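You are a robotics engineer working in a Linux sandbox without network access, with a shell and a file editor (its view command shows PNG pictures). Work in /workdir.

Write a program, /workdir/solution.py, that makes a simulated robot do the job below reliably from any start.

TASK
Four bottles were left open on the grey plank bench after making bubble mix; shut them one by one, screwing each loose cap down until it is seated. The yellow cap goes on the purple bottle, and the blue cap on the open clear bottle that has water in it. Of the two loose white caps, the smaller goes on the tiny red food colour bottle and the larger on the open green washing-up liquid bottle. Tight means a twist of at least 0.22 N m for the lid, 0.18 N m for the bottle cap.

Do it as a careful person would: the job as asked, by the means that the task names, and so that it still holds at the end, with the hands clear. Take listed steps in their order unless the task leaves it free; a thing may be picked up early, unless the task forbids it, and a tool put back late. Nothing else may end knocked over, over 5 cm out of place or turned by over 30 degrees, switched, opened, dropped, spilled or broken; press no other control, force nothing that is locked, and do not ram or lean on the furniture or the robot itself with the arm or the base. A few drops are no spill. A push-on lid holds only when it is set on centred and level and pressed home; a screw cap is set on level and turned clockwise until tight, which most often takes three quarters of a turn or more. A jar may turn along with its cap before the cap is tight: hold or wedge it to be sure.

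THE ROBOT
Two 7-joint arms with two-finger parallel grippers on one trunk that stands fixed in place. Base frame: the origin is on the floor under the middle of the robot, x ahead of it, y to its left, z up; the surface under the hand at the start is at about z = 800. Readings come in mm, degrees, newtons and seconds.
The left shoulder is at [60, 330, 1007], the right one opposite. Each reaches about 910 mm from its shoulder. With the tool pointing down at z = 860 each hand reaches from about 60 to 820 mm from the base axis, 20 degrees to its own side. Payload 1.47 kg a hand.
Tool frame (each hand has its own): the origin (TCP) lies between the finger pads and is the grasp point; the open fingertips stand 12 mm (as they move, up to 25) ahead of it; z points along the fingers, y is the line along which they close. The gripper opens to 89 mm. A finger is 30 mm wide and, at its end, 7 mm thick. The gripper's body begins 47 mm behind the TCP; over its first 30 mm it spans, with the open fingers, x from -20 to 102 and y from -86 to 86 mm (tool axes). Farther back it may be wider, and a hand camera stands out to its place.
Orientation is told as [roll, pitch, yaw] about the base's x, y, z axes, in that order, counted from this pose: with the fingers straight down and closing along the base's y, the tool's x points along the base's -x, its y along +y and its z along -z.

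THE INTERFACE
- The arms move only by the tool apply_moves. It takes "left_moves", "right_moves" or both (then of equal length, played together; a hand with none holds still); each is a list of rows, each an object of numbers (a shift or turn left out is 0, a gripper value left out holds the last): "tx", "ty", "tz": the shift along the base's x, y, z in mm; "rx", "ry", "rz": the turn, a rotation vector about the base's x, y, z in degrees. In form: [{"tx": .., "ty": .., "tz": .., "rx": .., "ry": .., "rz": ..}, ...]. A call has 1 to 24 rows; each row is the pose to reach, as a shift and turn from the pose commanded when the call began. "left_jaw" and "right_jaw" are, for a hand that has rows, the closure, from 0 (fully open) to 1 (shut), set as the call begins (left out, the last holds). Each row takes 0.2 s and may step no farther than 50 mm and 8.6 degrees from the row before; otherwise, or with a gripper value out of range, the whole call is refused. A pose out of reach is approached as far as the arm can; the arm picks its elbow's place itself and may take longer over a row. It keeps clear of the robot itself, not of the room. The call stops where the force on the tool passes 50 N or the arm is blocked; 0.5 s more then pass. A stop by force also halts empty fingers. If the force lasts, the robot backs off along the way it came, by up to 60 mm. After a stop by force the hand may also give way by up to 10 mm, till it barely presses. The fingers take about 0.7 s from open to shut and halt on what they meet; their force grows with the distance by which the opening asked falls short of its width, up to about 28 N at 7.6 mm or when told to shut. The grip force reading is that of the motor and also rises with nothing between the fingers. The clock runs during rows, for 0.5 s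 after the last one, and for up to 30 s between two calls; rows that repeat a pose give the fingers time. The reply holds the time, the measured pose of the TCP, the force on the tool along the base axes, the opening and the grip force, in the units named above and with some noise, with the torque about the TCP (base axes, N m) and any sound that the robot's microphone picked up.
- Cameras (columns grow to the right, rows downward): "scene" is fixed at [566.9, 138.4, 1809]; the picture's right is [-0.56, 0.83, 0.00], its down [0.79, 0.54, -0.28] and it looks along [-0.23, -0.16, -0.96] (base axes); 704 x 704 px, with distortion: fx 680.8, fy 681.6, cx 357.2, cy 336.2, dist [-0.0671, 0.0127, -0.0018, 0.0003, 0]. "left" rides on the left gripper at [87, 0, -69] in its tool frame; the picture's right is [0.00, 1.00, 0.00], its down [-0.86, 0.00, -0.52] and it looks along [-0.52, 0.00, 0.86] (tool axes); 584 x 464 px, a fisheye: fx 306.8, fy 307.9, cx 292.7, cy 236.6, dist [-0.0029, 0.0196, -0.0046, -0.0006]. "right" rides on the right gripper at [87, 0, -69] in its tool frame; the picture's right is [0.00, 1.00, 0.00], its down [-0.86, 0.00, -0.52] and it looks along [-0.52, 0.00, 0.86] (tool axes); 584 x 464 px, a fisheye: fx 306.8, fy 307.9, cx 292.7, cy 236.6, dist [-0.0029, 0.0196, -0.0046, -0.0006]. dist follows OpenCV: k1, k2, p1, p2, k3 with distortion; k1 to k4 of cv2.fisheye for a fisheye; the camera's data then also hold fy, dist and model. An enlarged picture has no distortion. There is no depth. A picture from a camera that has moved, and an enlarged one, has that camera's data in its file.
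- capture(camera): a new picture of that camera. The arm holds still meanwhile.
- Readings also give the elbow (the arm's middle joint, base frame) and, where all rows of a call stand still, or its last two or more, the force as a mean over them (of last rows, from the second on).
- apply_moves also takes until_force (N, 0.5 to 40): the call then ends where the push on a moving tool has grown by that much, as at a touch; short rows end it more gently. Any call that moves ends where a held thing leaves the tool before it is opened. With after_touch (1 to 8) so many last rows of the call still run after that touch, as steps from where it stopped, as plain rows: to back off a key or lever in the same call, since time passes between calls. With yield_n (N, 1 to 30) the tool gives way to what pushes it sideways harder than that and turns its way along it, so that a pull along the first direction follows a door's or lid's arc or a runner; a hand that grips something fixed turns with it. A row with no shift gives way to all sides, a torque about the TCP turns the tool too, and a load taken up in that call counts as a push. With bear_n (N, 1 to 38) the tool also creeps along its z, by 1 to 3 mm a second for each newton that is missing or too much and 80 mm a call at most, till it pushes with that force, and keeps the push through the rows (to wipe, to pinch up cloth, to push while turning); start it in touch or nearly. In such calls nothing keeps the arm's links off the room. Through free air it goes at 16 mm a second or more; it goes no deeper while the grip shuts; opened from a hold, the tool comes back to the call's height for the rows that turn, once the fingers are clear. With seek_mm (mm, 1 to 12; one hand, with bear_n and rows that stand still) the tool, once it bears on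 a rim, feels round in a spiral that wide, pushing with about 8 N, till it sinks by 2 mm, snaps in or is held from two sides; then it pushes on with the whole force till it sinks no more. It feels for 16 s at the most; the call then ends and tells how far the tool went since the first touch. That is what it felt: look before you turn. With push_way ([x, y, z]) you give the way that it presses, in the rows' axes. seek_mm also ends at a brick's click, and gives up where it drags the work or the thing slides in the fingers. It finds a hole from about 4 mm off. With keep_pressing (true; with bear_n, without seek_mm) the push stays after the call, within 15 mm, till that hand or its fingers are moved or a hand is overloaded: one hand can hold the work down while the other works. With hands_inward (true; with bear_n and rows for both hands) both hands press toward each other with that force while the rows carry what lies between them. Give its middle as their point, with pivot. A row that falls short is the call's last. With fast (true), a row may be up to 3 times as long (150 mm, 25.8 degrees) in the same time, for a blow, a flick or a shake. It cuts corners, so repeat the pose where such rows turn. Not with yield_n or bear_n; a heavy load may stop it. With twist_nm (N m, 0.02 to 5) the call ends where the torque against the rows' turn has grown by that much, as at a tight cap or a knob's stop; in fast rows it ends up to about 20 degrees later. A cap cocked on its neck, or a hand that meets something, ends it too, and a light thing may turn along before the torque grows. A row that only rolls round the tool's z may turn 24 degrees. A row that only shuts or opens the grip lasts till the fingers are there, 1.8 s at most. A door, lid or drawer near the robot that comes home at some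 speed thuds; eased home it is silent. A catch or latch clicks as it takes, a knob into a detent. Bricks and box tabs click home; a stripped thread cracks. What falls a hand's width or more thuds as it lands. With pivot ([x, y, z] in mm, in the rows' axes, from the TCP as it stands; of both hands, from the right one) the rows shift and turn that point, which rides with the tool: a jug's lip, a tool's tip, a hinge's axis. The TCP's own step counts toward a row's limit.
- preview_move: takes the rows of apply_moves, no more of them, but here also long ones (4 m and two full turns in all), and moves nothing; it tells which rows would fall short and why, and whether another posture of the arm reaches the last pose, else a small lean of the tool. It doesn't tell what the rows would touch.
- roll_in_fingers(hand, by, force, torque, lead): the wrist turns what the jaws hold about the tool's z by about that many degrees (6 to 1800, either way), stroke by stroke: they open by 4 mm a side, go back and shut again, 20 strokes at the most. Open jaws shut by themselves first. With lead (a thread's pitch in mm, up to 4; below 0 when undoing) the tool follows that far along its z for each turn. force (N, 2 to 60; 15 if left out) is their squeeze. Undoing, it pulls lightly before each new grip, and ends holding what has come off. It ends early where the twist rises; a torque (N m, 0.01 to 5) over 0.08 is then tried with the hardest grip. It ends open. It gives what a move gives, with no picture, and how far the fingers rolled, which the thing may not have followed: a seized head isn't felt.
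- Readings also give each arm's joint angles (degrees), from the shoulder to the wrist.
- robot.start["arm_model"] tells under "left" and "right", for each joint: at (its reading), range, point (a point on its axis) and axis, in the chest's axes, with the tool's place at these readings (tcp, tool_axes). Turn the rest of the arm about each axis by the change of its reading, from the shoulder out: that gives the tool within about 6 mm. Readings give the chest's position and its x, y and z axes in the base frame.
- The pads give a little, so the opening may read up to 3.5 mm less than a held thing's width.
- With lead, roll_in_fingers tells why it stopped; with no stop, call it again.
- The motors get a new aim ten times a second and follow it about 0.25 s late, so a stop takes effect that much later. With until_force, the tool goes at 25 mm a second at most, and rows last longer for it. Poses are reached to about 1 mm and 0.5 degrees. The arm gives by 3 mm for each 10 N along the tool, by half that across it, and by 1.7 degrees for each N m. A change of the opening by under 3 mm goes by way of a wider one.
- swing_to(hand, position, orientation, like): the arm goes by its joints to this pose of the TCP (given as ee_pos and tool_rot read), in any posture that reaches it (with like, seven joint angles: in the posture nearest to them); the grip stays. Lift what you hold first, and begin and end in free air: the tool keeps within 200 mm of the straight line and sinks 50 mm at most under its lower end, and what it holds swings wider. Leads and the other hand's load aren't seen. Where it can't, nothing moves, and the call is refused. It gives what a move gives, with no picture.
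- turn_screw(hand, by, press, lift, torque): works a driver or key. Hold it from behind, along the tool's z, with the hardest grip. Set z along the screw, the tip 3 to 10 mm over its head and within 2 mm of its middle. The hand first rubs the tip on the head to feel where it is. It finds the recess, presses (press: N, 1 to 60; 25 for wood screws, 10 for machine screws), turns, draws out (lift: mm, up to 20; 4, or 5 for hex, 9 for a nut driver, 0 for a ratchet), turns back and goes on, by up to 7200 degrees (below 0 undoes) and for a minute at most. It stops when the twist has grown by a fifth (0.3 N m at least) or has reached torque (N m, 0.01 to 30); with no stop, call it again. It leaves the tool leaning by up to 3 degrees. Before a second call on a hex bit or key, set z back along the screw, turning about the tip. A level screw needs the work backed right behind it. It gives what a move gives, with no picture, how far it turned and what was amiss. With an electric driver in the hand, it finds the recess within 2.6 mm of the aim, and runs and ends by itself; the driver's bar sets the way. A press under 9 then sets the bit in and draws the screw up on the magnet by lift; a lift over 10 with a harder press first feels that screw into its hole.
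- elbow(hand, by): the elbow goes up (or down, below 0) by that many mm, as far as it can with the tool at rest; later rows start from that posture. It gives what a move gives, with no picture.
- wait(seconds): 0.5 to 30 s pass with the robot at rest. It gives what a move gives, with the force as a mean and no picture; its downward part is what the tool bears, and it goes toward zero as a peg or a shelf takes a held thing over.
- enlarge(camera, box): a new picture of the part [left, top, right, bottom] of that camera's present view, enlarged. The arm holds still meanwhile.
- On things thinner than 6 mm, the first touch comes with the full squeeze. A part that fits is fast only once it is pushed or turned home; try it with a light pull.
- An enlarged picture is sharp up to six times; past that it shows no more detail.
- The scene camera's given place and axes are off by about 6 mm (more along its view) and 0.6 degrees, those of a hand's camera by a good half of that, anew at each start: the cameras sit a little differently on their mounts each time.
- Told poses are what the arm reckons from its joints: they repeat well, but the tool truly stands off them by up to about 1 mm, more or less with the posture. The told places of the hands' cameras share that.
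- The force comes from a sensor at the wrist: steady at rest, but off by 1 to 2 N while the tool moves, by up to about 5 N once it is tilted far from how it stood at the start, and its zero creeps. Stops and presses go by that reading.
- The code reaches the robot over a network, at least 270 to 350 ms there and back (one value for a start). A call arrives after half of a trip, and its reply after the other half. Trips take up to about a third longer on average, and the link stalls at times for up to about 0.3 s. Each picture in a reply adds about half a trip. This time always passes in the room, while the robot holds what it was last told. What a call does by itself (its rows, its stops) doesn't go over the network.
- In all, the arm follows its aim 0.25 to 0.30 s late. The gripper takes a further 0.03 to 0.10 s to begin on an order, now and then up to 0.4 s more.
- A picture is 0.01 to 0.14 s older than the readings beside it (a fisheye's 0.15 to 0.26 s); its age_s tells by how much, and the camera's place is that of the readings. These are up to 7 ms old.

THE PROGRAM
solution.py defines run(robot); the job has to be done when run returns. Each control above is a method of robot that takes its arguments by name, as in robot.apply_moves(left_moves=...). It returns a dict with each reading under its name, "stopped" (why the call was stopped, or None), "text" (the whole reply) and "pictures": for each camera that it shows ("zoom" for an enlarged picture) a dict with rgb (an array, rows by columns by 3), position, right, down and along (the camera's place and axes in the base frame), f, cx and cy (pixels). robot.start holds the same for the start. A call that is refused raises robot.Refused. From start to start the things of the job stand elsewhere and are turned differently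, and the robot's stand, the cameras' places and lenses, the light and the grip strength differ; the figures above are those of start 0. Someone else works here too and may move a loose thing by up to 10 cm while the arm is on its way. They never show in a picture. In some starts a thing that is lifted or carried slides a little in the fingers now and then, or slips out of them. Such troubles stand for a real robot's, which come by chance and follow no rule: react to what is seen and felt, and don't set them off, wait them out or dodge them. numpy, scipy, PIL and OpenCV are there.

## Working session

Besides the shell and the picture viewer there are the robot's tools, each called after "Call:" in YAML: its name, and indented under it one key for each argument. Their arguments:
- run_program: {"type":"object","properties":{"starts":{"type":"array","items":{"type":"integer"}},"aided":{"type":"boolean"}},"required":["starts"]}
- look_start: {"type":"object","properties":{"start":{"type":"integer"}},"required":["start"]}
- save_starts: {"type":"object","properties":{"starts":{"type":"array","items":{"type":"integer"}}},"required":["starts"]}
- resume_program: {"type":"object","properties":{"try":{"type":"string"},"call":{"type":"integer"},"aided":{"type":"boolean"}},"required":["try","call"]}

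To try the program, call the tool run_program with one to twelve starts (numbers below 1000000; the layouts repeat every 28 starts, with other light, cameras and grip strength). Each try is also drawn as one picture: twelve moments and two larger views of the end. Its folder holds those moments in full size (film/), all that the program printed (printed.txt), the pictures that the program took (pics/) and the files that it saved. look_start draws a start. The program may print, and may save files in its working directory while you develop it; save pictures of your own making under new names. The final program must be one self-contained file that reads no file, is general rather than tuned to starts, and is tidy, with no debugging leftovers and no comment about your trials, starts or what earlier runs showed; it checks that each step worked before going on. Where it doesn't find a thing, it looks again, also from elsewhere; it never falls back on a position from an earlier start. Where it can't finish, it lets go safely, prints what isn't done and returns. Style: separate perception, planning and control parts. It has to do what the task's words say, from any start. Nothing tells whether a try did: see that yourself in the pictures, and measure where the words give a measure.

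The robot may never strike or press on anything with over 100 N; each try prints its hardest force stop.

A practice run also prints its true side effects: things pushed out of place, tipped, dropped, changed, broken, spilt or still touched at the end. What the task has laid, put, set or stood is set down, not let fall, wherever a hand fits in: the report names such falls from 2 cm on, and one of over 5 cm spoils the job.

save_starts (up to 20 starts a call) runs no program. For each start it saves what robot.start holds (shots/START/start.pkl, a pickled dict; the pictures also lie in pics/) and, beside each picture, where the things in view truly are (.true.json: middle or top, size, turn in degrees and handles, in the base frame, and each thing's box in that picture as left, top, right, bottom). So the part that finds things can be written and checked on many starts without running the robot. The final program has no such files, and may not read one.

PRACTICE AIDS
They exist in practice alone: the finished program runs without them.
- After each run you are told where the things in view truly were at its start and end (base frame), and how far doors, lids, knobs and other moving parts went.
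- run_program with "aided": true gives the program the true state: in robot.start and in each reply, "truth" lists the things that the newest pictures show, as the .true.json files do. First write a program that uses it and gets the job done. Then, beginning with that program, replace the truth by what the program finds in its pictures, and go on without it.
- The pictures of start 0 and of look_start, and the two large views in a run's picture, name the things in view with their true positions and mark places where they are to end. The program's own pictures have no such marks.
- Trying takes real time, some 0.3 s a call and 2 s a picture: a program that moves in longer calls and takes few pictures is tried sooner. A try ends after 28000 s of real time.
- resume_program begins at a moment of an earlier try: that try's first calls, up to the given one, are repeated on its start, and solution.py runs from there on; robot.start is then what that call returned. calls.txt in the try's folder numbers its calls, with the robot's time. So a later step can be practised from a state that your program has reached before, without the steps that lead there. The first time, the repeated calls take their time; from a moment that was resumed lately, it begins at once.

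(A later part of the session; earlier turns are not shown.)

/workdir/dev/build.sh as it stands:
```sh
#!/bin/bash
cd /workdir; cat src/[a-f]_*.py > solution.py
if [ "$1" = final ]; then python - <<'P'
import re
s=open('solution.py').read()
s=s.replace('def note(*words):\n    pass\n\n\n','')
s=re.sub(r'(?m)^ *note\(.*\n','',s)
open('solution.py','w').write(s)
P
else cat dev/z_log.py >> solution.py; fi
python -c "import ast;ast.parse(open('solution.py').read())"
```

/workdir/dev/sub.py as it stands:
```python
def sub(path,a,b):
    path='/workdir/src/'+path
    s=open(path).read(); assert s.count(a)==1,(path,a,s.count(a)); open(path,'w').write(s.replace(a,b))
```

```bash
cd /workdir && cat src/f_job.py
```

```text
# ======================================================================================
# Control: the job
# ======================================================================================

PITCH = 3.0               # lead of the threads
# Degrees turned against resistance, and the extra twist (N m) asked by then: less, once a grip begins to slip.
TWIST_MARGINS = (24.0, 34.0), (0.08, 0.035)
LEAST_TURN = 150.0        # a cap that jams before it has turned this far is cocked, not tight
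PROBES = 30               # tries to find the neck with a cap
PATIENCE = 9              # setbacks after which a bottle is given up


class Job:
    def __init__(self, robot):
        self.link = Link(robot)
        self.planner = Planner(robot.start)
        self.hands = {side: Hand(self.link, side, self.planner.arms[side]) for side in SIDES}
        self.lookout = Lookout(self.link, self.planner, self.hands)
        self.places = self.lookout.places
        self.grips = {}           # the hands whose fingers are round a bottle
        self.homes = {}           # where the things that were moved belong
        self.turned = Counter()   # how far each bottle's cap has been screwed on
        self.trying = None        # hand, thing and heading of the approach that is under way

    # ---- going back to rest ------------------------------------------------------------

    def withdraw(self):
        """Put down whatever the hands hold and bring them to rest; one that holds a bottle goes last."""
        carrier = None
        for hand in sorted(self.hands.values(), key=lambda hand: hand.side in self.grips):
            if hand.side in self.grips:
                self.let_go(hand)
            elif hand.gripping and self.lookout.carried and hand.aim[2] > BENCH + 65.0:
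                hand.rise(TRAVEL_Z)
                hand.face(self.planner.waiting_place(hand.side), 0.0)
                carrier = hand
                continue
            elif hand.asked == 0.0:
                self.release(hand)
            self.park(hand)
        if carrier and carrier.gripping:
            self.lay_down(carrier, self.lookout.carried)
        self.lookout.carried = None
        if carrier:
            self.park(carrier)

    def release(self, hand):
        """Open the fingers where they are; a cap that hangs just above the bench is first stood down."""
        if hand.gripping and self.lookout.carried:
            hand.touch_down(hand.aim - 25.0 * UP, 3.0)
        hand.open_to(hand.opening + 12.0)

    def park(self, hand):
        place, arm = self.planner.rest(hand.side), hand.arm
        if not hand.pointing_down or hand.aim[2] > SWING_Z + 10.0:
            hand.rise(SWING_Z)
            try:
                hand.swing(place, tool_axes(0.0), arm.pointing_down(place, 0.0))
            except Setback:
                heading = arm.bearing(hand.aim)
                nearer = at(arm.shoulder + 450.0 * direction(heading), SWING_Z)
                hand.swing(nearer, tool_axes(heading), arm.pointing_down(nearer, heading))
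        if np.linalg.norm(hand.position - place) > 10.0:
            hand.rise(TRAVEL_Z)
            hand.face(place, 0.0)

    # ---- caps on the bench -------------------------------------------------------------

    def close_on(self, hand, cap):
        if abs(hand.open_to(0.0) - 2 * cap.radius) > 3.5:
            raise Setback(f"the fingers do not feel the {cap.name}")

    def pick_up(self, hand, cap, pick):
        """Close the fingers on a cap that lies on the bench."""
        self.trying = hand.side, cap, pick.heading
        hand.face(at(self.places[cap], TRAVEL_Z), pick.heading, opening=pick.opening)
        self.lookout.make_sure("scene", hand.side)
        hand.go(at(self.places[cap], BENCH + (72.0 if self.planner.on_edge(cap) else 58.0)))
        xy = self.lookout.sight(hand, cap).xy
        self.homes.setdefault(cap, xy)
        hand.go(at(xy, cap.top + CAP_GRIP), step=15.0)
        del self.places[cap]
        self.close_on(hand, cap)
        self.lookout.carried = cap

    def lay_down(self, hand, cap):
        """Put a held cap back on the bench."""
        self.lookout.update()
        xy, descent = next(self.planner.spots(hand.side, cap, self.places, self.homes[cap]), (None, None))
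        if xy is None:
            raise Setback(f"there is no place to put the {cap.name} down")
        self.lower(hand, cap, xy, descent.heading)

    def lower(self, hand, cap, xy, heading):
        """Carry a cap to a spot, stand it down and open the fingers."""
        hand.rise(TRAVEL_Z)
        hand.face(at(xy, TRAVEL_Z), heading)
        self.lookout.make_sure("scene")
        hand.go(at(xy, cap.top + CAP_GRIP + 22.0))
        hand.touch_down(at(xy, cap.top + CAP_GRIP - 2.0), 3.0)
        if not hand.gripping:
            raise Setback(f"the {cap.name} has slipped out of the fingers")
        hand.open_to(2 * cap.radius + 8.0)
        self.lookout.carried = None

    def right(self, cap, plan):
        """Take an overturned cap to a roomy spot, and tip it over there: twice if it is upside down."""
        hand, on_edge = self.hands[plan.pick.side], self.planner.on_edge(cap)
        self.pick_up(hand, cap, plan.pick)
        self.trying = hand.side, "tipping", plan.heading
        self.lower(hand, cap, plan.spot, plan.heading)
        if not on_edge:
            self.tip_over(hand, cap, plan, False)
        self.tip_over(hand, cap, plan, True)

    def tip_over(self, hand, cap, plan, on_edge):
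        """Give the cap that lies between the open fingers a quarter turn."""
        before, after = (cap.radius, cap.height / 2) if on_edge else (cap.height / 2, cap.radius)
        middle, lifted = at(plan.spot, BENCH + before), at(plan.spot, BENCH + cap.radius + 10.0)
        position, axes = tipping_pose(cap, on_edge, middle, plan.heading, TIPPING[0])
        if not hand.pointing_down:
            hand.go(*tipping_pose(cap, on_edge, middle + 3.0 * UP, plan.heading, TIPPING[1]))
            hand.tilt(middle + 3.0 * UP, axes)
        hand.go(position, axes)
        self.close_on(hand, cap)
        self.lookout.carried = cap
        hand.go(position + lifted - middle, settle=0)
        hand.tilt(lifted, tool_axes(plan.heading, TIPPING[1]))
        hand.touch_down(hand.aim - (lifted[2] - BENCH - after + 3.0) * UP, 3.0)
        hand.open_to(2 * cap.radius + 8.0)
        self.lookout.carried = None
        note("tipped", hand.position, cap)

    # ---- setting a cap on --------------------------------------------------------------

    def set_on(self, bottle, plan):
        """Fetch the cap and leave it on the neck, level but loose."""
        hand, cap, seat, hover = self.hands[plan.seat.side], bottle.cap, plan.seat, bottle.top + LOOK_RISE
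        self.trying = hand.side, bottle, seat.views[0]
        hand.face(at(self.places[bottle], overhead_z(bottle)), seat.views[0], opening=seat.opening)
        self.lookout.make_sure("scene", hand.side)
        sightings = []
        for heading in seat.views:
            self.trying = hand.side, bottle, heading
            hand.face(at(self.places[bottle], hover), heading)
            sightings.append(self.lookout.sight(hand, bottle))
        self.lookout.eyes.rig.learn([sightings])
        note("neck", [s.xy for s in sightings])
        hand.rise(TRAVEL_Z)

        self.pick_up(hand, cap, plan.pick)
        grasp = self.lookout.grasp(hand, cap)
        self.trying = hand.side, bottle, seat.heading
        hand.go(hand.aim + 25.0 * UP, settle=0)
        hand.go(self.planner.climb(plan.pick, bottle, self.places, hand.aim), settle=0)
        hand.face(at(self.places[bottle], overhead_z(bottle)), seat.heading)
        self.lookout.make_sure("scene", hand.side)
        hand.go(at(self.places[bottle], hover))
        self.lookout.sight(hand, bottle)
        self.find_neck(hand, bottle, self.lookout.grasp(hand, cap, grasp))

        hand.open_to(seat.opening)
        self.lookout.carried, self.lookout.capped[bottle], self.turned[bottle] = None, LOOSE_RISE, 0.0
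        hand.rise(bottle.top + 55.0)
        self.lookout.sight(hand, bottle, 6.0)

    def find_neck(self, hand, bottle, grasp):
        """Lower the held cap, and again a little aside if it meets the rim, until it sinks over the neck."""
        cap, neck, misses = bottle.cap, self.places[bottle], []
        on_rim, guess = bottle.top + cap.height / 2, neck
        for _ in range(PROBES):
            aim = at(next_probe(guess, misses), on_rim) - hand.axes @ grasp
            hand.go(aim + (4.0 if misses else 9.0) * UP)
            met = hand.touch_down(aim - 14.0 * UP, 3.0)
            if not hand.gripping:
                raise Setback(f"the {cap.name} has slipped out of the fingers")
            if abs((hand.position + hand.axes @ grasp)[2] - on_rim) > 2.0:
                with suppress(Setback):
                    grasp = self.lookout.grasp(hand, cap, grasp)
            middle = hand.position + hand.axes @ grasp
            note("contact", middle - at(neck, on_rim), ((middle - at(neck, on_rim)) @ hand.axes)[:2], hand.reading("wrist_force"), cap, bottle)
            if middle[2] < on_rim - 12.0 and not met:
                raise Setback(f"the {cap.name} meets no neck")
            if middle[2] < on_rim - 4.5:
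                self.places[bottle] = middle[:2]
                return
            misses.append(middle[:2])
            # The camera looks aslant, so what it misjudges in height it misjudges sideways too.
            guess = neck + 0.65 * np.clip(middle[2] - on_rim, -2.0, 2.0) * hand.axes[:2, 0]
            hand.shift((on_rim + 4.0 - middle[2]) * UP, settle=0)
        raise Setback(f"the {cap.name} does not go over the neck")

    # ---- bottles -----------------------------------------------------------------------

    def take_hold(self, plan):
        hand, grip, bottle = self.hands[plan.holder], plan.grip, plan.grip.bottle
        self.trying = hand.side, bottle, grip.heading
        hand.swing(grip.overhead(self.places[bottle]), grip.axes, plan.posture)
        self.lookout.make_sure("scene", hand.side)
        low = grip.stand_off(self.places[bottle])
        hand.go(at(low, max(low[2], bottle.top - 10.0)), grip.axes, opening=grip.opening)
        xy = self.lookout.sight(hand, bottle).xy
        hand.go(grip.stand_off(xy))
        self.lookout.make_sure("scene")
        self.grips[hand.side] = grip
        hand.go(grip.position(xy), step=12.0)
        self.squeeze(hand, bottle)
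        return hand

    def squeeze(self, hand, bottle):
        width = hand.open_to(bottle.squeeze)
        note("holding", width, hand.reading("finger_force"), hand.reading("wrist_force"), bottle)
        if abs(width - (2 * bottle.radius - 2.0)) > 3.5 or not hand.gripping:
            raise Setback(f"the fingers do not feel the {bottle.name}")

    def carry(self, hand, route):
        """Carry a held bottle just above the bench, stand it down and let it settle."""
        grip = self.grips[hand.side]
        self.homes[grip.bottle] = self.homes.pop(grip.bottle, route[0])
        hand.go(hand.aim + CARRY_LIFT * UP, step=14.0, settle=0)
        for xy in route[1:]:
            hand.go(grip.position(xy) + CARRY_LIFT * UP, step=14.0, settle=0)
            note("carry", hand.position, hand.opening, grip.bottle)
        self.stand_down(hand)
        hand.open_to(2 * grip.bottle.radius + 8.0)
        note("stood", hand.position, grip.bottle)

    def stand_down(self, hand):
        grip = self.grips[hand.side]
        xy = self.places[grip.bottle] = (hand.aim + grip.depth * grip.axes[:, 2])[:2]
        if hand.gripping and hand.aim[2] > grip.position(xy)[2] + 2.0:
            hand.touch_down(grip.position(xy) - 5.0 * UP, 4.0)

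    def let_go(self, hand):
        if hand.gripping:
            self.stand_down(hand)
        grip = self.grips.pop(hand.side)
        hand.open_to(grip.opening)
        hand.go(grip.stand_off((hand.aim + grip.depth * grip.axes[:, 2])[:2]), step=15.0)

    def move_bottle(self, plan):
        self.carry(self.take_hold(plan), plan.route)

    # ---- screwing ----------------------------------------------------------------------

    def screw_down(self, bottle, plan):
        """Hold the bottle with one hand, where the other reaches it, and turn its cap tight."""
        holder, hand, seat = self.take_hold(plan), self.hands[plan.sequel.side], plan.sequel
        if len(plan.route) > 1:
            self.carry(holder, plan.route)
            holder.go(plan.grip.position(self.places[bottle]), step=5.0)
            self.squeeze(holder, bottle)
        hand.face(at(self.places[bottle], overhead_z(bottle)), seat.stroke[0], opening=seat.opening)
        self.lookout.make_sure("scene")
        hand.go(at(self.places[bottle], bottle.top + 55.0))
        xy = self.lookout.sight(hand, bottle, 12.0).xy
        hand.go(at(xy, bottle.top + LOOSE_RISE + CAP_GRIP), step=15.0)
        twist = self.tighten(hand, bottle, seat)
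        if self.turned[bottle] < LEAST_TURN:
            self.take_off(hand, bottle, seat)
            raise Setback(f"the {bottle.cap.name} was cocked on its neck")
        hand.open_to(seat.opening)
        self.lookout.capped[bottle] = SEATED_RISE
        print(f"The {bottle.cap.name} turned {self.turned[bottle]:.0f} degrees, to a twist of {twist:.2f} N m.")
        hand.rise(bottle.top + 55.0)
        self.lookout.sight(hand, bottle, 6.0)
        self.park(hand)
        if len(plan.route) > 1:
            self.carry(holder, plan.route[::-1])

    def regrip(self, hand, bottle, seat, heading):
        """Open the fingers and turn them back round the cap."""
        hand.open_to(seat.opening)
        hand.face(at(self.places[bottle], bottle.top + SEATED_RISE + 1.0 + CAP_GRIP), heading)

    def tighten(self, hand, bottle, seat):
        """Turn the cap stroke by stroke, and in small steps once it resists, until it is tight; returns the twist."""
        first, last = seat.stroke
        twist, strained, resists, zero = 0.0, 0.0, False, None
        while twist < (goal := bottle.tight + np.interp(strained, *TWIST_MARGINS)):
            if self.turned[bottle] > 1100.0 or strained > 45.0:
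                raise Setback(f"the {bottle.cap.name} does not get tight")
            if zero is not None and hand.heading - last < 6.0:
                self.regrip(hand, bottle, seat, first)
                zero = None
            if zero is None:
                zero = hand.torque[2]
                self.close_on(hand, bottle.cap)
                note("regrip", hand.opening, hand.reading("wrist_force"), zero)
            before = hand.heading
            if resists:
                step = float(np.clip((goal - twist) / 0.04, 2.0, 6.0))
                hand.shift(np.zeros(3), -step * UP)
                strained += step
            elif self.turned[bottle] < 90.0:
                resists = hand.shift(np.zeros(3), (last - before) * UP, settle=0, twist_nm=0.08, bear_n=4.0)
            else:
                sink = PITCH * (last - before) / 360.0
                resists = hand.shift(sink * UP, (last - before) * UP, settle=0, twist_nm=0.08)
            self.turned[bottle] += before - hand.heading
            twist = max(twist, hand.torque[2] - zero)
            resists = resists or twist > 0.06
            note("turn", round(self.turned[bottle]), round(twist, 2), bool(resists), round(hand.position[2] - bottle.top, 1), hand.reading("wrist_force"), round(self.hands[other(hand.side)].torque[2], 2), bottle.cap, bottle)
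        return twist

    def take_off(self, hand, bottle, seat):
        """Unscrew a cap and lift it off its neck."""
        span = seat.stroke[0] - seat.stroke[1]
        while self.turned[bottle] > -90.0:
            self.regrip(hand, bottle, seat, seat.stroke[1])
            self.close_on(hand, bottle.cap)
            hand.shift(PITCH * span / 360.0 * UP, span * UP)
            self.turned[bottle] -= span
            note("undo", round(self.turned[bottle]), hand.reading("wrist_force"), bottle.cap, bottle)
        self.turned[bottle] = 0.0
        if hand.shift(20.0 * UP, step=5.0, until_force=6.0):
            raise Setback(f"the {bottle.cap.name} does not come off")
        del self.lookout.capped[bottle]
        self.lookout.carried = bottle.cap

    # ---- the order of the work ---------------------------------------------------------

    def advance(self, bottle):
        """Take the next step toward shutting a bottle."""
        self.lookout.update(bottle.cap)
        for thing in self.lookout.missing():
            if thing in (bottle, bottle.cap):
                raise Setback(f"the {thing.name} is not found")
        plan = self.planner.next_step(bottle, self.places)
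        if isinstance(plan, TipPlan):
            note("PLAN tip", bottle.cap.name, plan.pick.side, round(plan.pick.heading), plan.spot, round(plan.heading), self.planner.overturned[bottle.cap])
            return self.right(bottle.cap, plan)
        if isinstance(plan, SetPlan):
            note("PLAN set", bottle.name, plan.seat.side, round(plan.pick.heading), round(plan.seat.heading), np.array(plan.seat.stroke))
            return self.set_on(bottle, plan)
        if plan and bottle in self.lookout.capped:
            note("PLAN screw", bottle.name, plan.holder, plan.grip.heading, np.array(plan.route).ravel(), np.array(plan.sequel.stroke))
            return self.screw_down(bottle, plan)
        plan = plan or self.planner.making_room(bottle, self.places)
        if plan is None:
            raise Setback(f"there is no room to work on the {bottle.name}")
        note("PLAN room", plan.grip.bottle.name, plan.holder, plan.grip.heading, np.array(plan.route).ravel())
        return self.move_bottle(plan)

    def unshut(self):
        return [bottle for bottle in BOTTLES if self.lookout.capped.get(bottle) != SEATED_RISE]

    def strays(self, by):
        """The bottles that are not known to stand this near to where they belong, the one moved last first."""
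        return [thing for thing, home in reversed(self.homes.items())
                if thing in BOTTLES and np.linalg.norm(self.places.get(thing, np.inf) - home) > by]

    def put_back(self):
        """Carry one of the bottles that were moved aside back to its place."""
        self.lookout.update()
        for bottle in self.strays(22.0):
            plan = bottle in self.places and self.planner.putting_back(bottle, self.places, self.homes[bottle])
            if plan:
                note("PLAN back", plan.grip.bottle.name, plan.holder, plan.grip.heading, np.array(plan.route).ravel())
                return self.move_bottle(plan)
        return None

    def attempt(self, step, *arguments):
        """Take a step from rest; returns whether it went well."""
        self.trying = None
        try:
            self.withdraw()
            step(*arguments)
        except Setback as setback:
            print(f"Setback: {setback}.")
            note("state", *BOTTLES, *CAPS)
            self.planner.failures += [self.trying] if self.trying else []
            return False
        return True

    def insist(self, step):
        return any(self.attempt(step) for _ in range(3))

    def work(self):
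        self.insist(self.lookout.survey)
        setbacks = Counter()
        for _ in range(70):
            left = [bottle for bottle in self.unshut() if setbacks[bottle] < PATIENCE]
            if not left:
                break
            bottle = min(left, key=lambda bottle: setbacks[bottle] // 3)
            setbacks[bottle] += not self.attempt(self.advance, bottle)
        for _ in range(2 * len(BOTTLES)):
            if self.strays(30.0):
                self.attempt(self.put_back)
        self.report(self.insist(self.lookout.update))

    def report(self, at_rest):
        faults = [f"the {bottle.name} is not shut tight" for bottle in self.unshut()]
        faults += [f"the {thing.name} is not to be seen" for thing in self.lookout.missing()]
        faults += [f"the {bottle.name} is not back at its place" for bottle in self.strays(45.0)]
        faults += [] if at_rest else ["the hands are not back at rest"]
        print(f"Not done: {'; '.join(faults)}." if faults else "All four bottles are shut tight.")


def run(robot):
    Job(robot).work()
```

```bash
cd /workdir && cat src/a_common.py src/d_motion.py src/e_lookout.py; ls runs | tail -30; cat dev/mp.py dev/check.py
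```

```text
"""Screw four loose caps onto their bottles with two arms.

One hand takes a bottle from the side and holds it (drawing it nearer if the other hand cannot
reach it); the other brings the cap from above and turns it, stroke by stroke, until the wrist
feels that it is tight.  Lengths are in mm, angles in degrees, all in the base frame.
"""
from collections import Counter
from contextlib import suppress
from dataclasses import dataclass, replace
from itertools import islice

import cv2
import numpy as np
from scipy.ndimage import map_coordinates
from scipy.optimize import least_squares
from scipy.spatial import ConvexHull
from scipy.spatial.transform import Rotation

# ======================================================================================
# The things of the job
# ======================================================================================

BENCH = 800.0
SEATED_RISE = 3.5         # the top of a tight cap stands this far above the mouth
LOOSE_RISE = 6.0          # and that of a cap that is only set on, this far
SIDES = ("left", "right")
UP = np.array([0.0, 0.0, 1.0])


@dataclass(frozen=True)
class Cap:
    name: str
    colour: str
    radius: float
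    height: float

    @property
    def top(self):
        return BENCH + self.height


@dataclass(frozen=True)
class Bottle:
    name: str
    colour: str
    radius: float
    height: float
    shoulder: float       # height up to which the body keeps its full width
    rings: tuple          # depth below the mouth and radius of the round edges of its neck
    patch: tuple          # depth, inner and outer radius of the ring that shows its colour
    cap: Cap
    tight: float          # twist at which its cap is tight, N m
    squeeze: float        # opening that is asked of the holding hand: soft bottles take no full grip

    @property
    def top(self):
        return BENCH + self.height


BOTTLES = (
    Bottle("purple bottle", "purple", 27.0, 133.0, 95.0, ((0, 13.3), (0, 14.5), (16.5, 17.7)), (38, 20, 25),
           Cap("yellow cap", "yellow", 18.0, 16.0), 0.22, 48.5),
    Bottle("clear bottle", "clear", 31.5, 184.0, 135.0,
           ((0, 11.0), (0, 11.9), (12.6, 13.2), (12.6, 14.0), (15.5, 14.1), (17, 15.3)), (14, 12.5, 15),
           Cap("blue cap", "blue", 15.0, 14.0), 0.18, 56.0),
    Bottle("red bottle", "red", 15.0, 73.0, 46.0, ((0, 7.6), (0, 8.8), (15.5, 12.0)), (26, 11.5, 14),
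           Cap("small white cap", "white", 12.0, 16.0), 0.22, 0.0),
    Bottle("green bottle", "green", 28.0, 163.0, 122.0, ((0, 11.6), (0, 12.8), (16.5, 15.8)), (38, 19, 25),
           Cap("large white cap", "white", 16.0, 16.0), 0.22, 50.5),
)
CAPS = tuple(bottle.cap for bottle in BOTTLES)


class Setback(Exception):
    """A step did not work out; the bottle can be tried again from a fresh look."""


def at(xy, z):
    return np.array([xy[0], xy[1], z], float)


def direction(heading):
    return np.array([np.cos(np.radians(heading)), np.sin(np.radians(heading)), 0.0])


def heading_of(vector):
    return float(np.degrees(np.arctan2(vector[1], vector[0])))


def wrap(angle):
    return (angle + 180.0) % 360.0 - 180.0


def tool_axes(heading, dip=90.0):
    """Tool axes (columns) with level jaws and the fingers `dip` below the horizontal.

    The fingers point along `heading`; with the fingers straight down, the camera stands out that way.
    """
    ahead, c, s = direction(heading), np.cos(np.radians(dip)), np.sin(np.radians(dip))
    x, z = s * ahead + c * UP, c * ahead - s * UP
    return np.column_stack([x, np.cross(z, x), z])


def other(side):
    return SIDES[1 - SIDES.index(side)]



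# ======================================================================================
# Control: moving one hand
# ======================================================================================

LEVEL = np.diag([-1.0, 1.0, -1.0])      # the tool's axes at orientation [0, 0, 0]
ROW_KEYS = ("tx", "ty", "tz", "rx", "ry", "rz")
MAX_ROWS = 24


def note(*words):
    pass


class Link:
    """The robot, with its newest readings."""

    def __init__(self, robot):
        self.robot = robot
        self.readings = robot.start

    def call(self, name, **arguments):
        try:
            reply = getattr(self.robot, name)(**arguments)
        except self.robot.Refused as refusal:
            raise Setback(f"{name} was refused: {refusal}") from None
        if "t" in reply:
            self.readings = reply
        return reply

    def picture(self, camera, box=None):
        if box is None:
            return self.call("capture", camera=camera)["pictures"][camera]
        return self.call("enlarge", camera=camera, box=[int(v) for v in box])["pictures"]["zoom"]


class Hand:
    """One hand.  Moves are reckoned from the commanded pose, which is steadier than the measured one."""

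    def __init__(self, link, side, arm):
        self.link, self.side, self.arm = link, side, arm
        self.asked = FULL_OPENING
        self.take_stock()

    def take_stock(self):
        self.aim, self.aim_axes, self.arrivals = self.position, self.axes, 1

    def reading(self, name):
        return np.array(self.link.readings[f"{self.side}_{name}"])

    @property
    def position(self):
        return self.reading("ee_pos")

    @property
    def axes(self):
        return Rotation.from_euler("xyz", self.reading("tool_rot"), degrees=True).as_matrix() @ LEVEL

    @property
    def opening(self):
        return float(self.reading("width"))

    @property
    def gripping(self):
        """Whether something keeps the fingers from closing as far as they were asked to."""
        return bool(self.opening > self.asked + 1.5)

    @property
    def pointing_down(self):
        return self.axes[2, 2] < -0.99

    @property
    def torque(self):
        return self.reading("ft_torque")

    @property
    def heading(self):
        """The way the hand faces, counted so that no turn crosses the wrist's limit."""
        return self.unwound(heading_of(self.aim_axes[:, 0] + self.aim_axes[:, 2]), self.aim)

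    @property
    def body(self):
        """All that may hide something from a camera, as spheres: the arm with its bends, the hand, its load."""
        shape = np.vstack([hand_shape(self.opening), [[0.0, 0.0, 21.0, 26.0]] * self.gripping or np.zeros((0, 4))])
        arm = self.arm.links(self.reading("joint angles"))[0] + [0.0, 0.0, 0.0, 55.0]
        return np.vstack([arm, placed(shape, self.position, self.axes)])

    def unwound(self, heading, position):
        bearing = self.arm.bearing(position)
        return bearing + wrap(heading - bearing)

    def play(self, rows, opening=None, **options):
        """Run rows (shift and turn); returns why the robot stopped them, if it did."""
        rows = np.array(rows, float)
        options[f"{self.side}_moves"] = [dict(zip(ROW_KEYS, row)) for row in rows.tolist()]
        if opening is not None:
            self.asked = opening
            options[f"{self.side}_jaw"] = float(np.clip(1.0 - opening / FULL_OPENING, 0.0, 1.0))
        stopped = self.link.call("apply_moves", **options)["stopped"]
        self.aim = self.aim + rows[-1, :3]
        self.aim_axes = Rotation.from_rotvec(rows[-1, 3:], degrees=True).as_matrix() @ self.aim_axes
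        if stopped or "bear_n" in options:
            self.take_stock()
        return stopped

    def shift(self, offset, turn=(0.0, 0.0, 0.0), step=45.0, settle=1, **options):
        """A straight move, in as many calls as it needs; returns why the robot stopped, if it did."""
        whole = np.concatenate([offset, turn])
        turn_step = 20.0 if options.get("fast") else 8.0
        count = int(max(1, np.ceil(np.linalg.norm(offset) / step), np.ceil(np.linalg.norm(turn) / turn_step)))
        shares = np.minimum(np.arange(count + settle + 1) / count, 1.0)
        for first in range(0, len(shares) - 1, MAX_ROWS - 2):
            part = shares[first + 1:first + MAX_ROWS - 1] - shares[first]
            stopped = self.play(part[:, None] * whole, **options)
            if stopped:
                return stopped
        return None

    def go(self, position, axes=None, **options):
        """Move straight through free air and check the arrival."""
        for attempt in range(3):
            turn = Rotation.from_matrix((self.aim_axes if axes is None else axes) @ self.aim_axes.T)
            stopped = self.shift(position - self.aim, turn.as_rotvec(degrees=True), **options)
            if stopped:
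                raise Setback(f"the {self.side} hand was stopped: {stopped}")
            turn = Rotation.from_matrix(self.aim_axes @ self.axes.T)
            if np.linalg.norm(position - self.position) < 3.0 and turn.magnitude() < np.radians(1.5):
                self.arrivals = min(self.arrivals + 1, 5)
                self.aim = self.aim + (self.position - self.aim) / self.arrivals
                return
            note("off", position - self.position, round(np.degrees(turn.magnitude()), 1))
            if attempt:
                self.take_stock()
        raise Setback(f"the {self.side} hand does not get to {np.round(position)}")

    def face(self, position, heading, **options):
        """Go to a pose with the fingers pointing down, turning the way that the wrist allows."""
        turn = self.unwound(heading, position) - self.heading
        if abs(turn) > 170.0:
            share = 1.0 - 90.0 / abs(turn)
            stopped = self.shift(share * (position - self.aim), share * turn * UP, settle=0, fast=True, **options)
            if stopped:
                raise Setback(f"the {self.side} hand was stopped: {stopped}")
        self.go(position, tool_axes(heading), fast=abs(turn) > 30.0, **options)

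    def tilt(self, pivot, axes):
        """Turn the tool to these axes about a point that stands still."""
        turn = Rotation.from_matrix(axes @ self.aim_axes.T).as_rotvec(degrees=True)
        count = int(np.linalg.norm(turn) / 8.0) + 1
        turns = np.minimum(np.arange(1, count + 2) / count, 1.0)[:, None] * turn
        lever = self.aim - pivot
        stopped = self.play(np.hstack([Rotation.from_rotvec(turns, degrees=True).apply(lever) - lever, turns]))
        if stopped:
            raise Setback(f"the {self.side} hand was stopped: {stopped}")

    def rise(self, z):
        if self.aim[2] < z - 1.0:
            self.go(at(self.aim, z))

    def touch_down(self, position, force):
        """Lower the hand toward a place; returns whether it met something on the way."""
        return bool(self.shift(position - self.aim, step=5.0, settle=0, until_force=force))

    def swing(self, position, axes, posture):
        """Change the arm's posture, high above the bench."""
        orientation = Rotation.from_matrix(axes @ LEVEL.T).as_euler("xyz", degrees=True)
        reply = self.link.call("swing_to", hand=self.side, position=position.tolist(),
                               orientation=orientation.tolist(), like=posture.tolist())
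        self.take_stock()
        if reply["stopped"] or np.linalg.norm(position - self.position) > 15.0:
            raise Setback(f"the {self.side} arm did not swing to {np.round(position)}")

    def open_to(self, opening):
        self.play([np.zeros(6)], opening)
        if np.linalg.norm(self.position - self.aim) > 1.5 and not self.gripping:
            self.take_stock()
        return self.opening


# ======================================================================================
# Control: keeping track of the things
# ======================================================================================


class Lookout:
    """Knows where the things stand, and takes the looks that keep this up to date."""

    def __init__(self, link, planner, hands):
        self.eyes, self.planner, self.hands = Eyes(link), planner, hands
        self.places = {}          # the bottles, and the caps that lie on the bench
        self.capped = {}          # the bottles that have their cap on, and how far it stands above the mouth
        self.carried = None       # the cap that is in a hand
        self.alarms = []          # the things that were missed on the way, and where
        self.tours = Counter()    # how often the hands have gone looking for a thing in vain

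    def looks(self, thing):
        return replace(looks_of(thing, self.capped.get(thing)), on_edge=self.planner.on_edge(thing))

    def wanted(self):
        """The things that should be on the bench."""
        return BOTTLES + tuple(b.cap for b in BOTTLES if b not in self.capped and b.cap != self.carried)

    def visible(self, picture, thing):
        """Whether a picture should show the thing if it stands where it did."""
        looks, eye = self.looks(thing), picture.pose[0]
        point = at(self.places[thing], looks.top)
        if not picture.shows(point, 60.0) or np.linalg.norm((point - eye)[:2]) > 1.3 * (eye - point)[2]:
            return False
        arms = np.vstack([hand.body for hand in self.hands.values()])
        arms = arms[np.linalg.norm(arms[:, :3] - eye, axis=1) > arms[:, 3]]
        others = [c for t, xy in self.places.items() if t != thing for c in columns_of(t, xy)]
        return in_sight(eye, point, looks.circles[0][1], arms, np.array(others))

    def survey(self):
        """Find everything, and learn how the cameras sit by seeing the same things with each of them."""
        wide, groups = self.eyes.picture("scene"), {}
        for thing in self.wanted():
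            sighting = self.eyes.search(wide, self.looks(thing), *BENCH_AREA)
            if sighting:
                groups[thing], self.places[thing] = [sighting], sighting.xy
        note("survey", [(t.name[:3], round(g[0].score, 2)) for t, g in groups.items()])
        marks = [thing for thing in groups if thing.colour != "clear"]
        for hand in self.hands.values() if marks else ():
            shoulder = hand.arm.shoulder[:2]
            out = np.mean(sorted((self.places[t] - shoulder for t in marks), key=np.linalg.norm)[:4], 0)
            xy = shoulder + out * np.clip(np.linalg.norm(out), 420.0, 600.0) / np.linalg.norm(out)
            for twist in (-110.0, 0.0, 110.0):
                hand.face(at(xy, 1020.0), hand.arm.bearing(xy) + twist)
                picture = self.eyes.picture(hand.side)
                for thing in marks:
                    if self.visible(picture, thing):
                        sighting = self.eyes.spot(picture, self.looks(thing), self.places[thing], 30.0)
                        groups[thing] += [sighting] if sighting else []
            hand.face(self.planner.rest(hand.side), 0.0)
        self.eyes.rig.learn(groups.values())
        for thing, group in groups.items():
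            self.places[thing] = group[0].xy
            note(thing.name, len(group), self.places[thing], np.std([s.xy for s in group], 0), thing)
        note(self.eyes.rig.mounts)

    def absent(self, *cameras):
        """The things that a camera should show at their places but does not, each with that picture."""
        unchecked = list(self.places)
        for camera in cameras:
            wide = self.eyes.picture(camera) if unchecked else None
            for thing in [thing for thing in unchecked if self.visible(wide, thing)]:
                unchecked.remove(thing)
                if not self.eyes.confirms(wide, self.looks(thing), self.places[thing]):
                    note("gone", camera, thing.name, self.places[thing], thing)
                    yield thing, wide

    def make_sure(self, *cameras):
        """Check that nothing was moved.  What was missed and then found at the same place is hard to see there."""
        for thing, wide in self.absent(*cameras):
            xy = self.places[thing]
            if any(missed == thing and np.linalg.norm(xy - place) < 6.0 for missed, place in self.alarms):
                sighting = self.eyes.search(wide, self.looks(thing), xy, np.full(2, NUDGE))
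                if not sighting or np.linalg.norm(sighting.xy - xy) < 8.0:
                    continue
            self.alarms.append((thing, self.places.pop(thing)))
            raise Setback(f"the {thing.name} is no longer seen at {np.round(xy)}")

    def sight(self, hand, thing, within=10.0):
        """Measure a thing's place closely with a hand's camera."""
        xy, looks = self.places.pop(thing), self.looks(thing)
        close = self.eyes.close_up(self.eyes.picture(hand.side), at(xy, looks.top))
        sighting = self.eyes.measure(close, looks, xy, within)
        note("sight", thing.name, sighting and (sighting.xy, round(sighting.score, 2)), xy, thing, *([thing.cap] if thing in self.capped else []))
        if not sighting:
            raise Setback(f"the {hand.side} camera does not show the {thing.name} as it should be")
        self.places[thing] = sighting.xy
        return sighting

    def grasp(self, hand, cap, before=None):
        """Where the middle of a held cap is, from the TCP: at first on the bench, later wherever it slid."""
        wide = self.eyes.picture(hand.side)
        position, axes = hand.position, hand.axes
        if before is None:
            centres = grid(at(position, BENCH + cap.height / 2), 4.0, 0.2)
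        else:
            centres = position + axes @ before + np.arange(-14.0, 14.0, 0.25)[:, None] * axes[:, 2]
        score, centre, _ = best_pose(self.eyes.close_up(wide, centres.mean(0), 38.0), cap, centres, UP)
        note("held", round(score, 2), (centre - position) @ axes, position, hand.opening, cap)
        if score < FAINT_EDGES or not hand.gripping:
            raise Setback(f"the {cap.name} does not sit level in the fingers")
        return (centre - position) @ axes

    def update(self, *needed):
        """With the arms out of the way: find again whatever is missing or was moved."""
        for thing, _ in self.absent("scene"):
            del self.places[thing]
        self.search("scene", *BENCH_AREA)
        sought = [thing for thing in self.missing() if (thing in needed or thing in BOTTLES) and self.tours[thing] < 2]
        for hand, xy in self.viewpoints():
            if all(thing in self.places for thing in sought):
                break
            hand.face(at(xy, SWING_Z), hand.arm.bearing(xy))
            self.search(hand.side, xy, np.array([190.0, 230.0]))
            hand.face(self.planner.rest(hand.side), 0.0)
        self.tours.update(thing for thing in sought if thing not in self.places)
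        if self.places:
            self.planner.learn(self.places)

    def viewpoints(self):
        for out in (400.0, 600.0):
            for hand in (hand for hand in self.hands.values() if not hand.gripping):
                for bearing in (-30.0, 10.0):
                    yield hand, (hand.arm.shoulder + out * direction(bearing * np.sign(hand.arm.shoulder[1])))[:2]

    def missing(self):
        return [thing for thing in self.wanted() if thing not in self.places]

    def search(self, camera, middle, half):
        """Look for the missing things in a box."""
        missing = self.missing()
        wide = self.eyes.picture(camera) if missing else None
        for thing in missing:
            find = self.find_cap if thing in CAPS else self.find_bottle
            sighting = find(wide, thing, middle, half)
            note("search", camera, thing.name, sighting and (sighting.xy, round(sighting.score, 2), sighting.facing), self.capped.get(thing), thing)
            if sighting:
                self.places[thing] = sighting.xy

    def find_cap(self, wide, cap, middle, half):
        sighting = cap in self.wanted() and self.eyes.search_cap(wide, cap, middle, half, self.places.values())
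        self.planner.overturned.pop(cap, None)
        if sighting and sighting.facing[2] < 1.0:
            self.planner.overturned[cap] = sighting.facing
        return sighting

    def find_bottle(self, wide, bottle, middle, half):
        """Unless its cap is tight or known to be elsewhere, a bottle may turn up with or without it."""
        rises = [self.capped.get(bottle)]
        if rises != [SEATED_RISE] and bottle.cap not in self.places and bottle.cap != self.carried:
            rises = [None, LOOSE_RISE]
        found = [(self.eyes.search(wide, looks_of(bottle, rise), middle, half), rise) for rise in rises]
        sighting, rise = max(found, key=lambda f: f[0].score - looks_of(bottle, f[1]).least if f[0] else -1.0)
        if sighting and rise:
            self.capped[bottle] = rise
        elif sighting:
            self.capped.pop(bottle, None)
        return sighting
027_start48
030_start30
030_start37
030_start55
030_start56
030_start61
030_start69
030_start72
030_start87
031_start60
031_start62
031_start63
031_start65
031_start66
031_start67
032_start1008
032_start1009
032_start1010
032_start1011
032_start1012
032_start1013
032_start1014
032_start1015
032_start1016
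032_start1017
032_start1018
032_start1019
033_start1014
034_start10
034_start8
import pickle,sys,cv2,numpy as np
# usage: mp.py dir ncols size names...
d,nc,sz=sys.argv[1],int(sys.argv[2]),int(sys.argv[3])
ims=[]
for n in sys.argv[4:]:
    im=cv2.imread(f'{d}/{n}')[...,::-1] if n.endswith('.png') else pickle.load(open(f'{d}/{n}.pkl','rb'))['rgb']
    k=sz/max(im.shape[:2]); im=cv2.resize(np.ascontiguousarray(im),None,fx=k,fy=k,interpolation=cv2.INTER_AREA)
    o=np.zeros((sz,sz,3),np.uint8); o[:im.shape[0],:im.shape[1]]=im[:sz,:sz]; cv2.putText(o,n,(5,15),0,0.5,(255,255,0)); ims.append(o)
while len(ims)%nc: ims.append(ims[0]*0)
cv2.imwrite('/workdir/dev/o.png',np.vstack([np.hstack(ims[i:i+nc]) for i in range(0,len(ims),nc)])[...,::-1])
import sys,glob,re
for d in sorted(glob.glob(f'runs/{sys.argv[1]}_*')):
    L=open(d+'/log.txt').read().splitlines()
    print('==',d)
    last=None; out=[]
    for i,l in enumerate(L):
        if ' turn ' in l: last=l
        elif last and ' sight ' in l:
            m=re.search(r'turn (-?\d+) (\S+) (\S+) (\S+) \[.*?\] (\S+) (.*)',last)
            c=re.findall(r'<(.*?)>',l)
            out.append(f"   turned {m[1]} twist {m[2]} holder {m[5]} | {re.search(r'sight (\w+)',l)[1]} {c[-1] if c else ''}"); last=None
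    print('\n'.join(out))
    n=0; pr=[]
    for l in L:
        if ' contact ' in l: n+=1
        elif n and ' sight ' in l: pr.append(n); n=0
    print('   probes',pr,'held',[re.search(r'held (\S+)',l)[1] for l in L if ' held ' in l])
    for l in L:
        if re.search('Setback|JUMP|HEARD|STOPPED|gone| off ',l): print('  ',l[:200])
```

```bash
cd /workdir && PYTHONPATH=dev python - <<'P'
from sub import sub
sub('src/f_job.py','''            resists = resists or twist > 0.06
''','''            resists = resists or twist > 0.06
            if strained > 10.0 and twist < 0.1:
                twist, strained, resists = 0.0, 0.0, False
''')
P
grep -h " turn " runs/031_start6[0-7]/log.txt | awk '{print $2,$3,$4,$5,$6}' | grep True | head -60; dev/build.sh final; diff solution.py dev/final_032.py; cp solution.py dev/final_035.py
```

```text
131s] turn 247 0.03 True
132s] turn 253 0.2 True
133s] turn 256 0.24 True
134s] turn 258 0.27 True
136s] turn 260 0.31 True
449s] turn 249 0.03 True
450s] turn 255 0.19 True
452s] turn 258 0.25 True
453s] turn 260 0.27 True
454s] turn 262 0.3 True
555s] turn 249 0.01 True
556s] turn 255 0.17 True
558s] turn 258 0.22 True
559s] turn 260 0.22 True
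560s] turn 262 0.22 True
562s] turn 264 0.22 True
563s] turn 266 0.26 True
564s] turn 268 0.28 True
565s] turn 270 0.29 True
567s] turn 272 0.3 True
677s] turn 339 0.03 True
684s] turn 344 0.18 True
686s] turn 346 0.19 True
687s] turn 348 0.19 True
689s] turn 350 0.2 True
690s] turn 352 0.23 True
691s] turn 354 0.26 True
140s] turn 249 0.04 True
142s] turn 255 0.25 True
143s] turn 257 0.27 True
144s] turn 259 0.3 True
266s] turn 338 0.02 True
272s] turn 344 0.2 True
274s] turn 346 0.2 True
275s] turn 348 0.24 True
276s] turn 350 0.27 True
436s] turn 248 0.03 True
438s] turn 254 0.19 True
439s] turn 257 0.23 True
440s] turn 259 0.26 True
442s] turn 261 0.29 True
443s] turn 263 0.33 True
615s] turn 246 0.02 True
616s] turn 252 0.16 True
617s] turn 255 0.2 True
619s] turn 258 0.21 True
620s] turn 260 0.25 True
621s] turn 262 0.27 True
622s] turn 264 0.28 True
624s] turn 266 0.3 True
189s] turn 340 0.04 True
197s] turn 346 0.17 True
198s] turn 348 0.2 True
199s] turn 350 0.2 True
201s] turn 352 0.2 True
202s] turn 354 0.2 True
203s] turn 356 0.2 True
205s] turn 358 0.2 True
206s] turn 360 0.2 True
207s] turn 362 0.21 TrueTraceback (most recent call last):
  File "<stdin>", line 2, in <module>
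  File "/workdir/dev/sub.py", line 3, in sub
    s=open(path).read(); assert s.count(a)==1,(path,a,s.count(a)); open(path,'w').write(s.replace(a,b))
      ~~~~^^^^^^
FileNotFoundError: [Errno 2] No such file or directory: '/workdir/src/src/f_job.py'
```

```bash
cd /workdir && PYTHONPATH=dev python - <<'P'
from sub import sub
sub('f_job.py','''            resists = resists or twist > 0.06
''','''            resists = resists or twist > 0.06
            if strained > 10.0 and twist < 0.1:
                twist, strained, resists = 0.0, 0.0, False
''')
P
dev/build.sh final; diff solution.py dev/final_032.py; cp solution.py dev/final_035.py; cat runs/032_start1014/printed.txt; cat runs/033_start1014/printed.txt; grep -n " turn \| regrip " runs/033_start1014/log.txt | cut -c1-140 | head -80
```

```text
1715,1716d1714
<             if strained > 10.0 and twist < 0.1:
<                 twist, strained, resists = 0.0, 0.0, False
The yellow cap turned 260 degrees, to a twist of 0.30 N m.
The blue cap turned 355 degrees, to a twist of 0.29 N m.
Setback: the red bottle is no longer seen at [743. 225.].
Setback: the red bottle is no longer seen at [742. 226.].
Setback: the small white cap does not get tight.
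Setback: the green bottle is no longer seen at [637. 143.].
Setback: swing_to was refused: it found no way there; nothing moved.
The large white cap turned 265 degrees, to a twist of 0.30 N m.
The small white cap turned 262 degrees, to a twist of 0.32 N m.
All four bottles are shut tight.
The yellow cap turned 260 degrees, to a twist of 0.31 N m.
The blue cap turned 355 degrees, to a twist of 0.27 N m.
Setback: the red bottle is no longer seen at [742. 225.].
Setback: the red bottle is no longer seen at [741. 225.].
The small white cap turned 269 degrees, to a twist of 0.31 N m.
The large white cap turned 267 degrees, to a twist of 0.31 N m.
All four bottles are shut tight.
32:[102 129s] regrip 35.6 [-0.3 0.1 0.1] 0.0
33:[103 136s] turn 170 0.03 False 17.7 [-1.  2.8 3. ] 0.11 <yel [ 672. -268.  930.] y70.0 t1> <pur [ 671. -267.  867.] y-74.0 t1>
36:[109 145s] regrip 35.1 [-0.3 0.1 -0.2] -0.02
37:[110 149s] turn 248 0.03 True 16.8 [-0.5 0.5 -0.2] 0.25 <yel [ 672. -267.  929.] y-7.0 t1> <pur [ 672. -266.  867.] y-74.0 t1>
38:[111 150s] turn 254 0.22 True 16.8 [-0.4 0.  0. ] -0.07 <yel [ 672. -267.  929.] y-12.0 t1> <pur [ 672. -267.  867.] y-75.0 t1>
39:[112 151s] turn 256 0.25 True 16.7 [-0.2 0. -0.1] -0.12 <yel [ 672. -267.  929.] y-14.0 t1> <pur [ 672. -266.  867.] y-75.0 t1>
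40:[113 152s] turn 258 0.29 True 16.7 [-0.2 -0.4 0. ] -0.14 <yel [ 672. -267.  929.] y-16.0 t1> <pur [ 672. -267.  867.] y-75.0 t1>
41:[114 154s] turn 260 0.31 True 16.7 [-0.4 -0.2 -0.3] -0.2 <yel [ 672. -267.  929.] y-18.0 t1> <pur [ 672. -267.  867.] y-75.0 t1>
63:[194 254s] regrip 30.0 [-0.9 -0.3 0. ] -0.02
64:[195 259s] turn 169 0.02 False 17.9 [-1.6 0.5 2.9] 0.05 <blu [636. -68. 981.] y113.0 t1> <cle [635. -68. 892.] y94.0 t0>
65:[198 264s] regrip 30.4 [-1.1 -0.2 0. ] -0.02
66:[199 270s] turn 338 0.09 True 16.9 [-0.5 0.5 0. ] 0.01 <blu [636. -69. 979.] y-57.0 t1> <cle [635. -69. 892.] y94.0 t1>
67:[202 275s] regrip 30.0 [-0.9 0. -0.3] -0.02
68:[203 276s] turn 343 0.16 True 18.0 [-0.7 -0.4 -0.3] -0.08 <blu [635. -68. 979.] y-61.0 t0> <cle [635. -68. 892.] y94.0 t0>
69:[204 277s] turn 345 0.17 True 18.0 [-0.5 -0.7 -0.1] -0.1 <blu [635. -68. 979.] y-63.0 t0> <cle [635. -68. 892.] y94.0 t0>
70:[205 279s] turn 347 0.18 True 18.0 [-1.2 -0.5 -0.4] -0.1 <blu [635. -68. 979.] y-65.0 t0> <cle [635. -68. 892.] y94.0 t0>
71:[206 280s] turn 349 0.21 True 17.9 [-0.9 -0.3 -0.2] -0.1 <blu [635. -68. 979.] y-67.0 t0> <cle [635. -69. 892.] y94.0 t0>
72:[207 281s] turn 351 0.21 True 17.9 [-1. -0.2 0.1] 0.08 <blu [635. -68. 979.] y-65.0 t1> <cle [635. -69. 892.] y94.0 t0>
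73:[208 282s] turn 353 0.23 True 17.9 [-1.2 -0.7 0.1] -0.16 <blu [635. -68. 979.] y-67.0 t0> <cle [635. -69. 892.] y94.0 t0>
74:[209 284s] turn 355 0.27 True 17.9 [-1.1 -0.5 -0.5] -0.19 <blu [635. -68. 979.] y-69.0 t0> <cle [635. -69. 892.] y94.0 t0>
107:[313 424s] regrip 23.7 [-0.9 0.3 0. ] -0.02
108:[314 427s] turn 60 0.03 False 18.4 [-1.1 0.6 3.5] 0.08 <whi [562.  34. 871.] y-116.0 t0> <red [562.  34. 836.] y71.0 t0>
109:[317 431s] regrip 23.2 [-0.6 0.4 0. ] -0.02
110:[318 434s] turn 120 0.03 False 17.3 [-1.1 1.  2.7] 0.1 <whi [562.  34. 870.] y-176.0 t0> <red [562.  34. 837.] y71.0 t0>
111:[321 438s] regrip 23.2 [-0.9 0.5 0. ] -0.02
112:[322 441s] turn 180 0.03 False 17.8 [-1.  1.9 -0.2] 0.09 <whi [562.  34. 870.] y124.0 t0> <red [562.  34. 837.] y71.0 t0>
113:[325 445s] regrip 23.7 [-0.6 0.3 -0.3] -0.01
114:[326 448s] turn 240 0.03 False 17.1 [-0.3 1.3 -0.6] 0.13 <whi [562.  34. 869.] y63.0 t0> <red [562.  34. 837.] y70.0 t0>
115:[329 452s] regrip 23.2 [-0.9 0.4 0.1] -0.02
116:[330 453s] turn 249 0.03 True 17.0 [-0.6 0.4 -0.2] 0.28 <whi [562.  34. 869.] y54.0 t1> <red [562.  34. 837.] y71.0 t1>
117:[331 455s] turn 255 0.23 True 16.9 [-0.8 -0.1 -0.1] -0.09 <whi [562.  34. 869.] y49.0 t1> <red [562.  34. 837.] y70.0 t1>
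118:[332 456s] turn 257 0.25 True 16.9 [-0.5 -0.3 -0.1] -0.13 <whi [562.  34. 869.] y47.0 t1> <red [562.  34. 837.] y70.0 t1>
119:[333 457s] turn 259 0.27 True 16.9 [-0.5 -0.1 -0.2] -0.15 <whi [562.  34. 869.] y45.0 t1> <red [562.  34. 837.] y70.0 t1>
120:[334 458s] turn 261 0.27 True 16.9 [-0.7 -0.4 -0.3] -0.14 <whi [562.  34. 869.] y43.0 t1> <red [562.  34. 837.] y68.0 t1>
121:[335 459s] turn 263 0.27 True 16.9 [-2.  0. -0.4] -0.09 <whi [562.  34. 869.] y41.0 t1> <red [562.  34. 837.] y66.0 t1>
122:[336 461s] turn 265 0.27 True 16.9 [-1.1 -0.4 -0.5] -0.13 <whi [562.  34. 869.] y40.0 t1> <red [562.  34. 837.] y65.0 t1>
123:[337 462s] turn 267 0.29 True 16.9 [-0.8 0.2 -0.1] -0.19 <whi [562.  34. 869.] y37.0 t1> <red [562.  34. 837.] y64.0 t1>
124:[338 463s] turn 269 0.31 True 17.0 [-1.9 -0.1 -0.1] -0.22 <whi [562.  34. 869.] y35.0 t0> <red [562.  34. 837.] y63.0 t0>
150:[430 581s] regrip 31.6 [-0.4 -0.1 0.9] 0.01
151:[431 588s] turn 170 0.04 False 17.2 [0.2 3.1 4.5] 0.01 <whi [642. 129. 960.] y100.0 t1> <gre [642. 130. 882.] y-23.0 t1>
152:[435 595s] regrip 31.2 [ 0.2 -0.2 0.3] 0.01
153:[436 599s] turn 246 0.04 True 15.2 [-0.1 0.4 0.4] 0.15 <whi [645. 129. 959.] y24.0 t1> <gre [644. 130. 882.] y-23.0 t1>
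154:[437 600s] turn 252 0.14 True 15.1 [0.1 0.2 0.5] -0.11 <whi [645. 129. 959.] y18.0 t1> <gre [644. 130. 882.] y-24.0 t1>
155:[438 602s] turn 256 0.18 True 15.1 [0.1 0.1 0.4] -0.13 <whi [645. 129. 959.] y14.0 t1> <gre [644. 130. 882.] y-24.0 t1>
156:[439 603s] turn 259 0.21 True 15.0 [0.3 0.1 0.7] -0.16 <whi [645. 129. 959.] y11.0 t1> <gre [644. 130. 882.] y-24.0 t1>
157:[440 604s] turn 261 0.25 True 14.8 [ 0.1 -0.1 0.5] -0.17 <whi [645. 129. 959.] y9.0 t1> <gre [644. 130. 882.] y-24.0 t1>
158:[441 605s] turn 263 0.28 True 14.8 [0.8 0.9 0.5] -0.26 <whi [644. 128. 959.] y7.0 t1> <gre [643. 130. 882.] y-24.0 t1>
159:[442 606s] turn 265 0.29 True 14.8 [0.7 0.6 0.8] -0.29 <whi [644. 128. 959.] y5.0 t1> <gre [643. 130. 882.] y-24.0 t1>
160:[443 608s] turn 267 0.31 True 14.8 [0.4 0.3 0.3] -0.29 <whi [644. 129. 959.] y3.0 t1> <gre [643. 130. 882.] y-24.0 t1>
```

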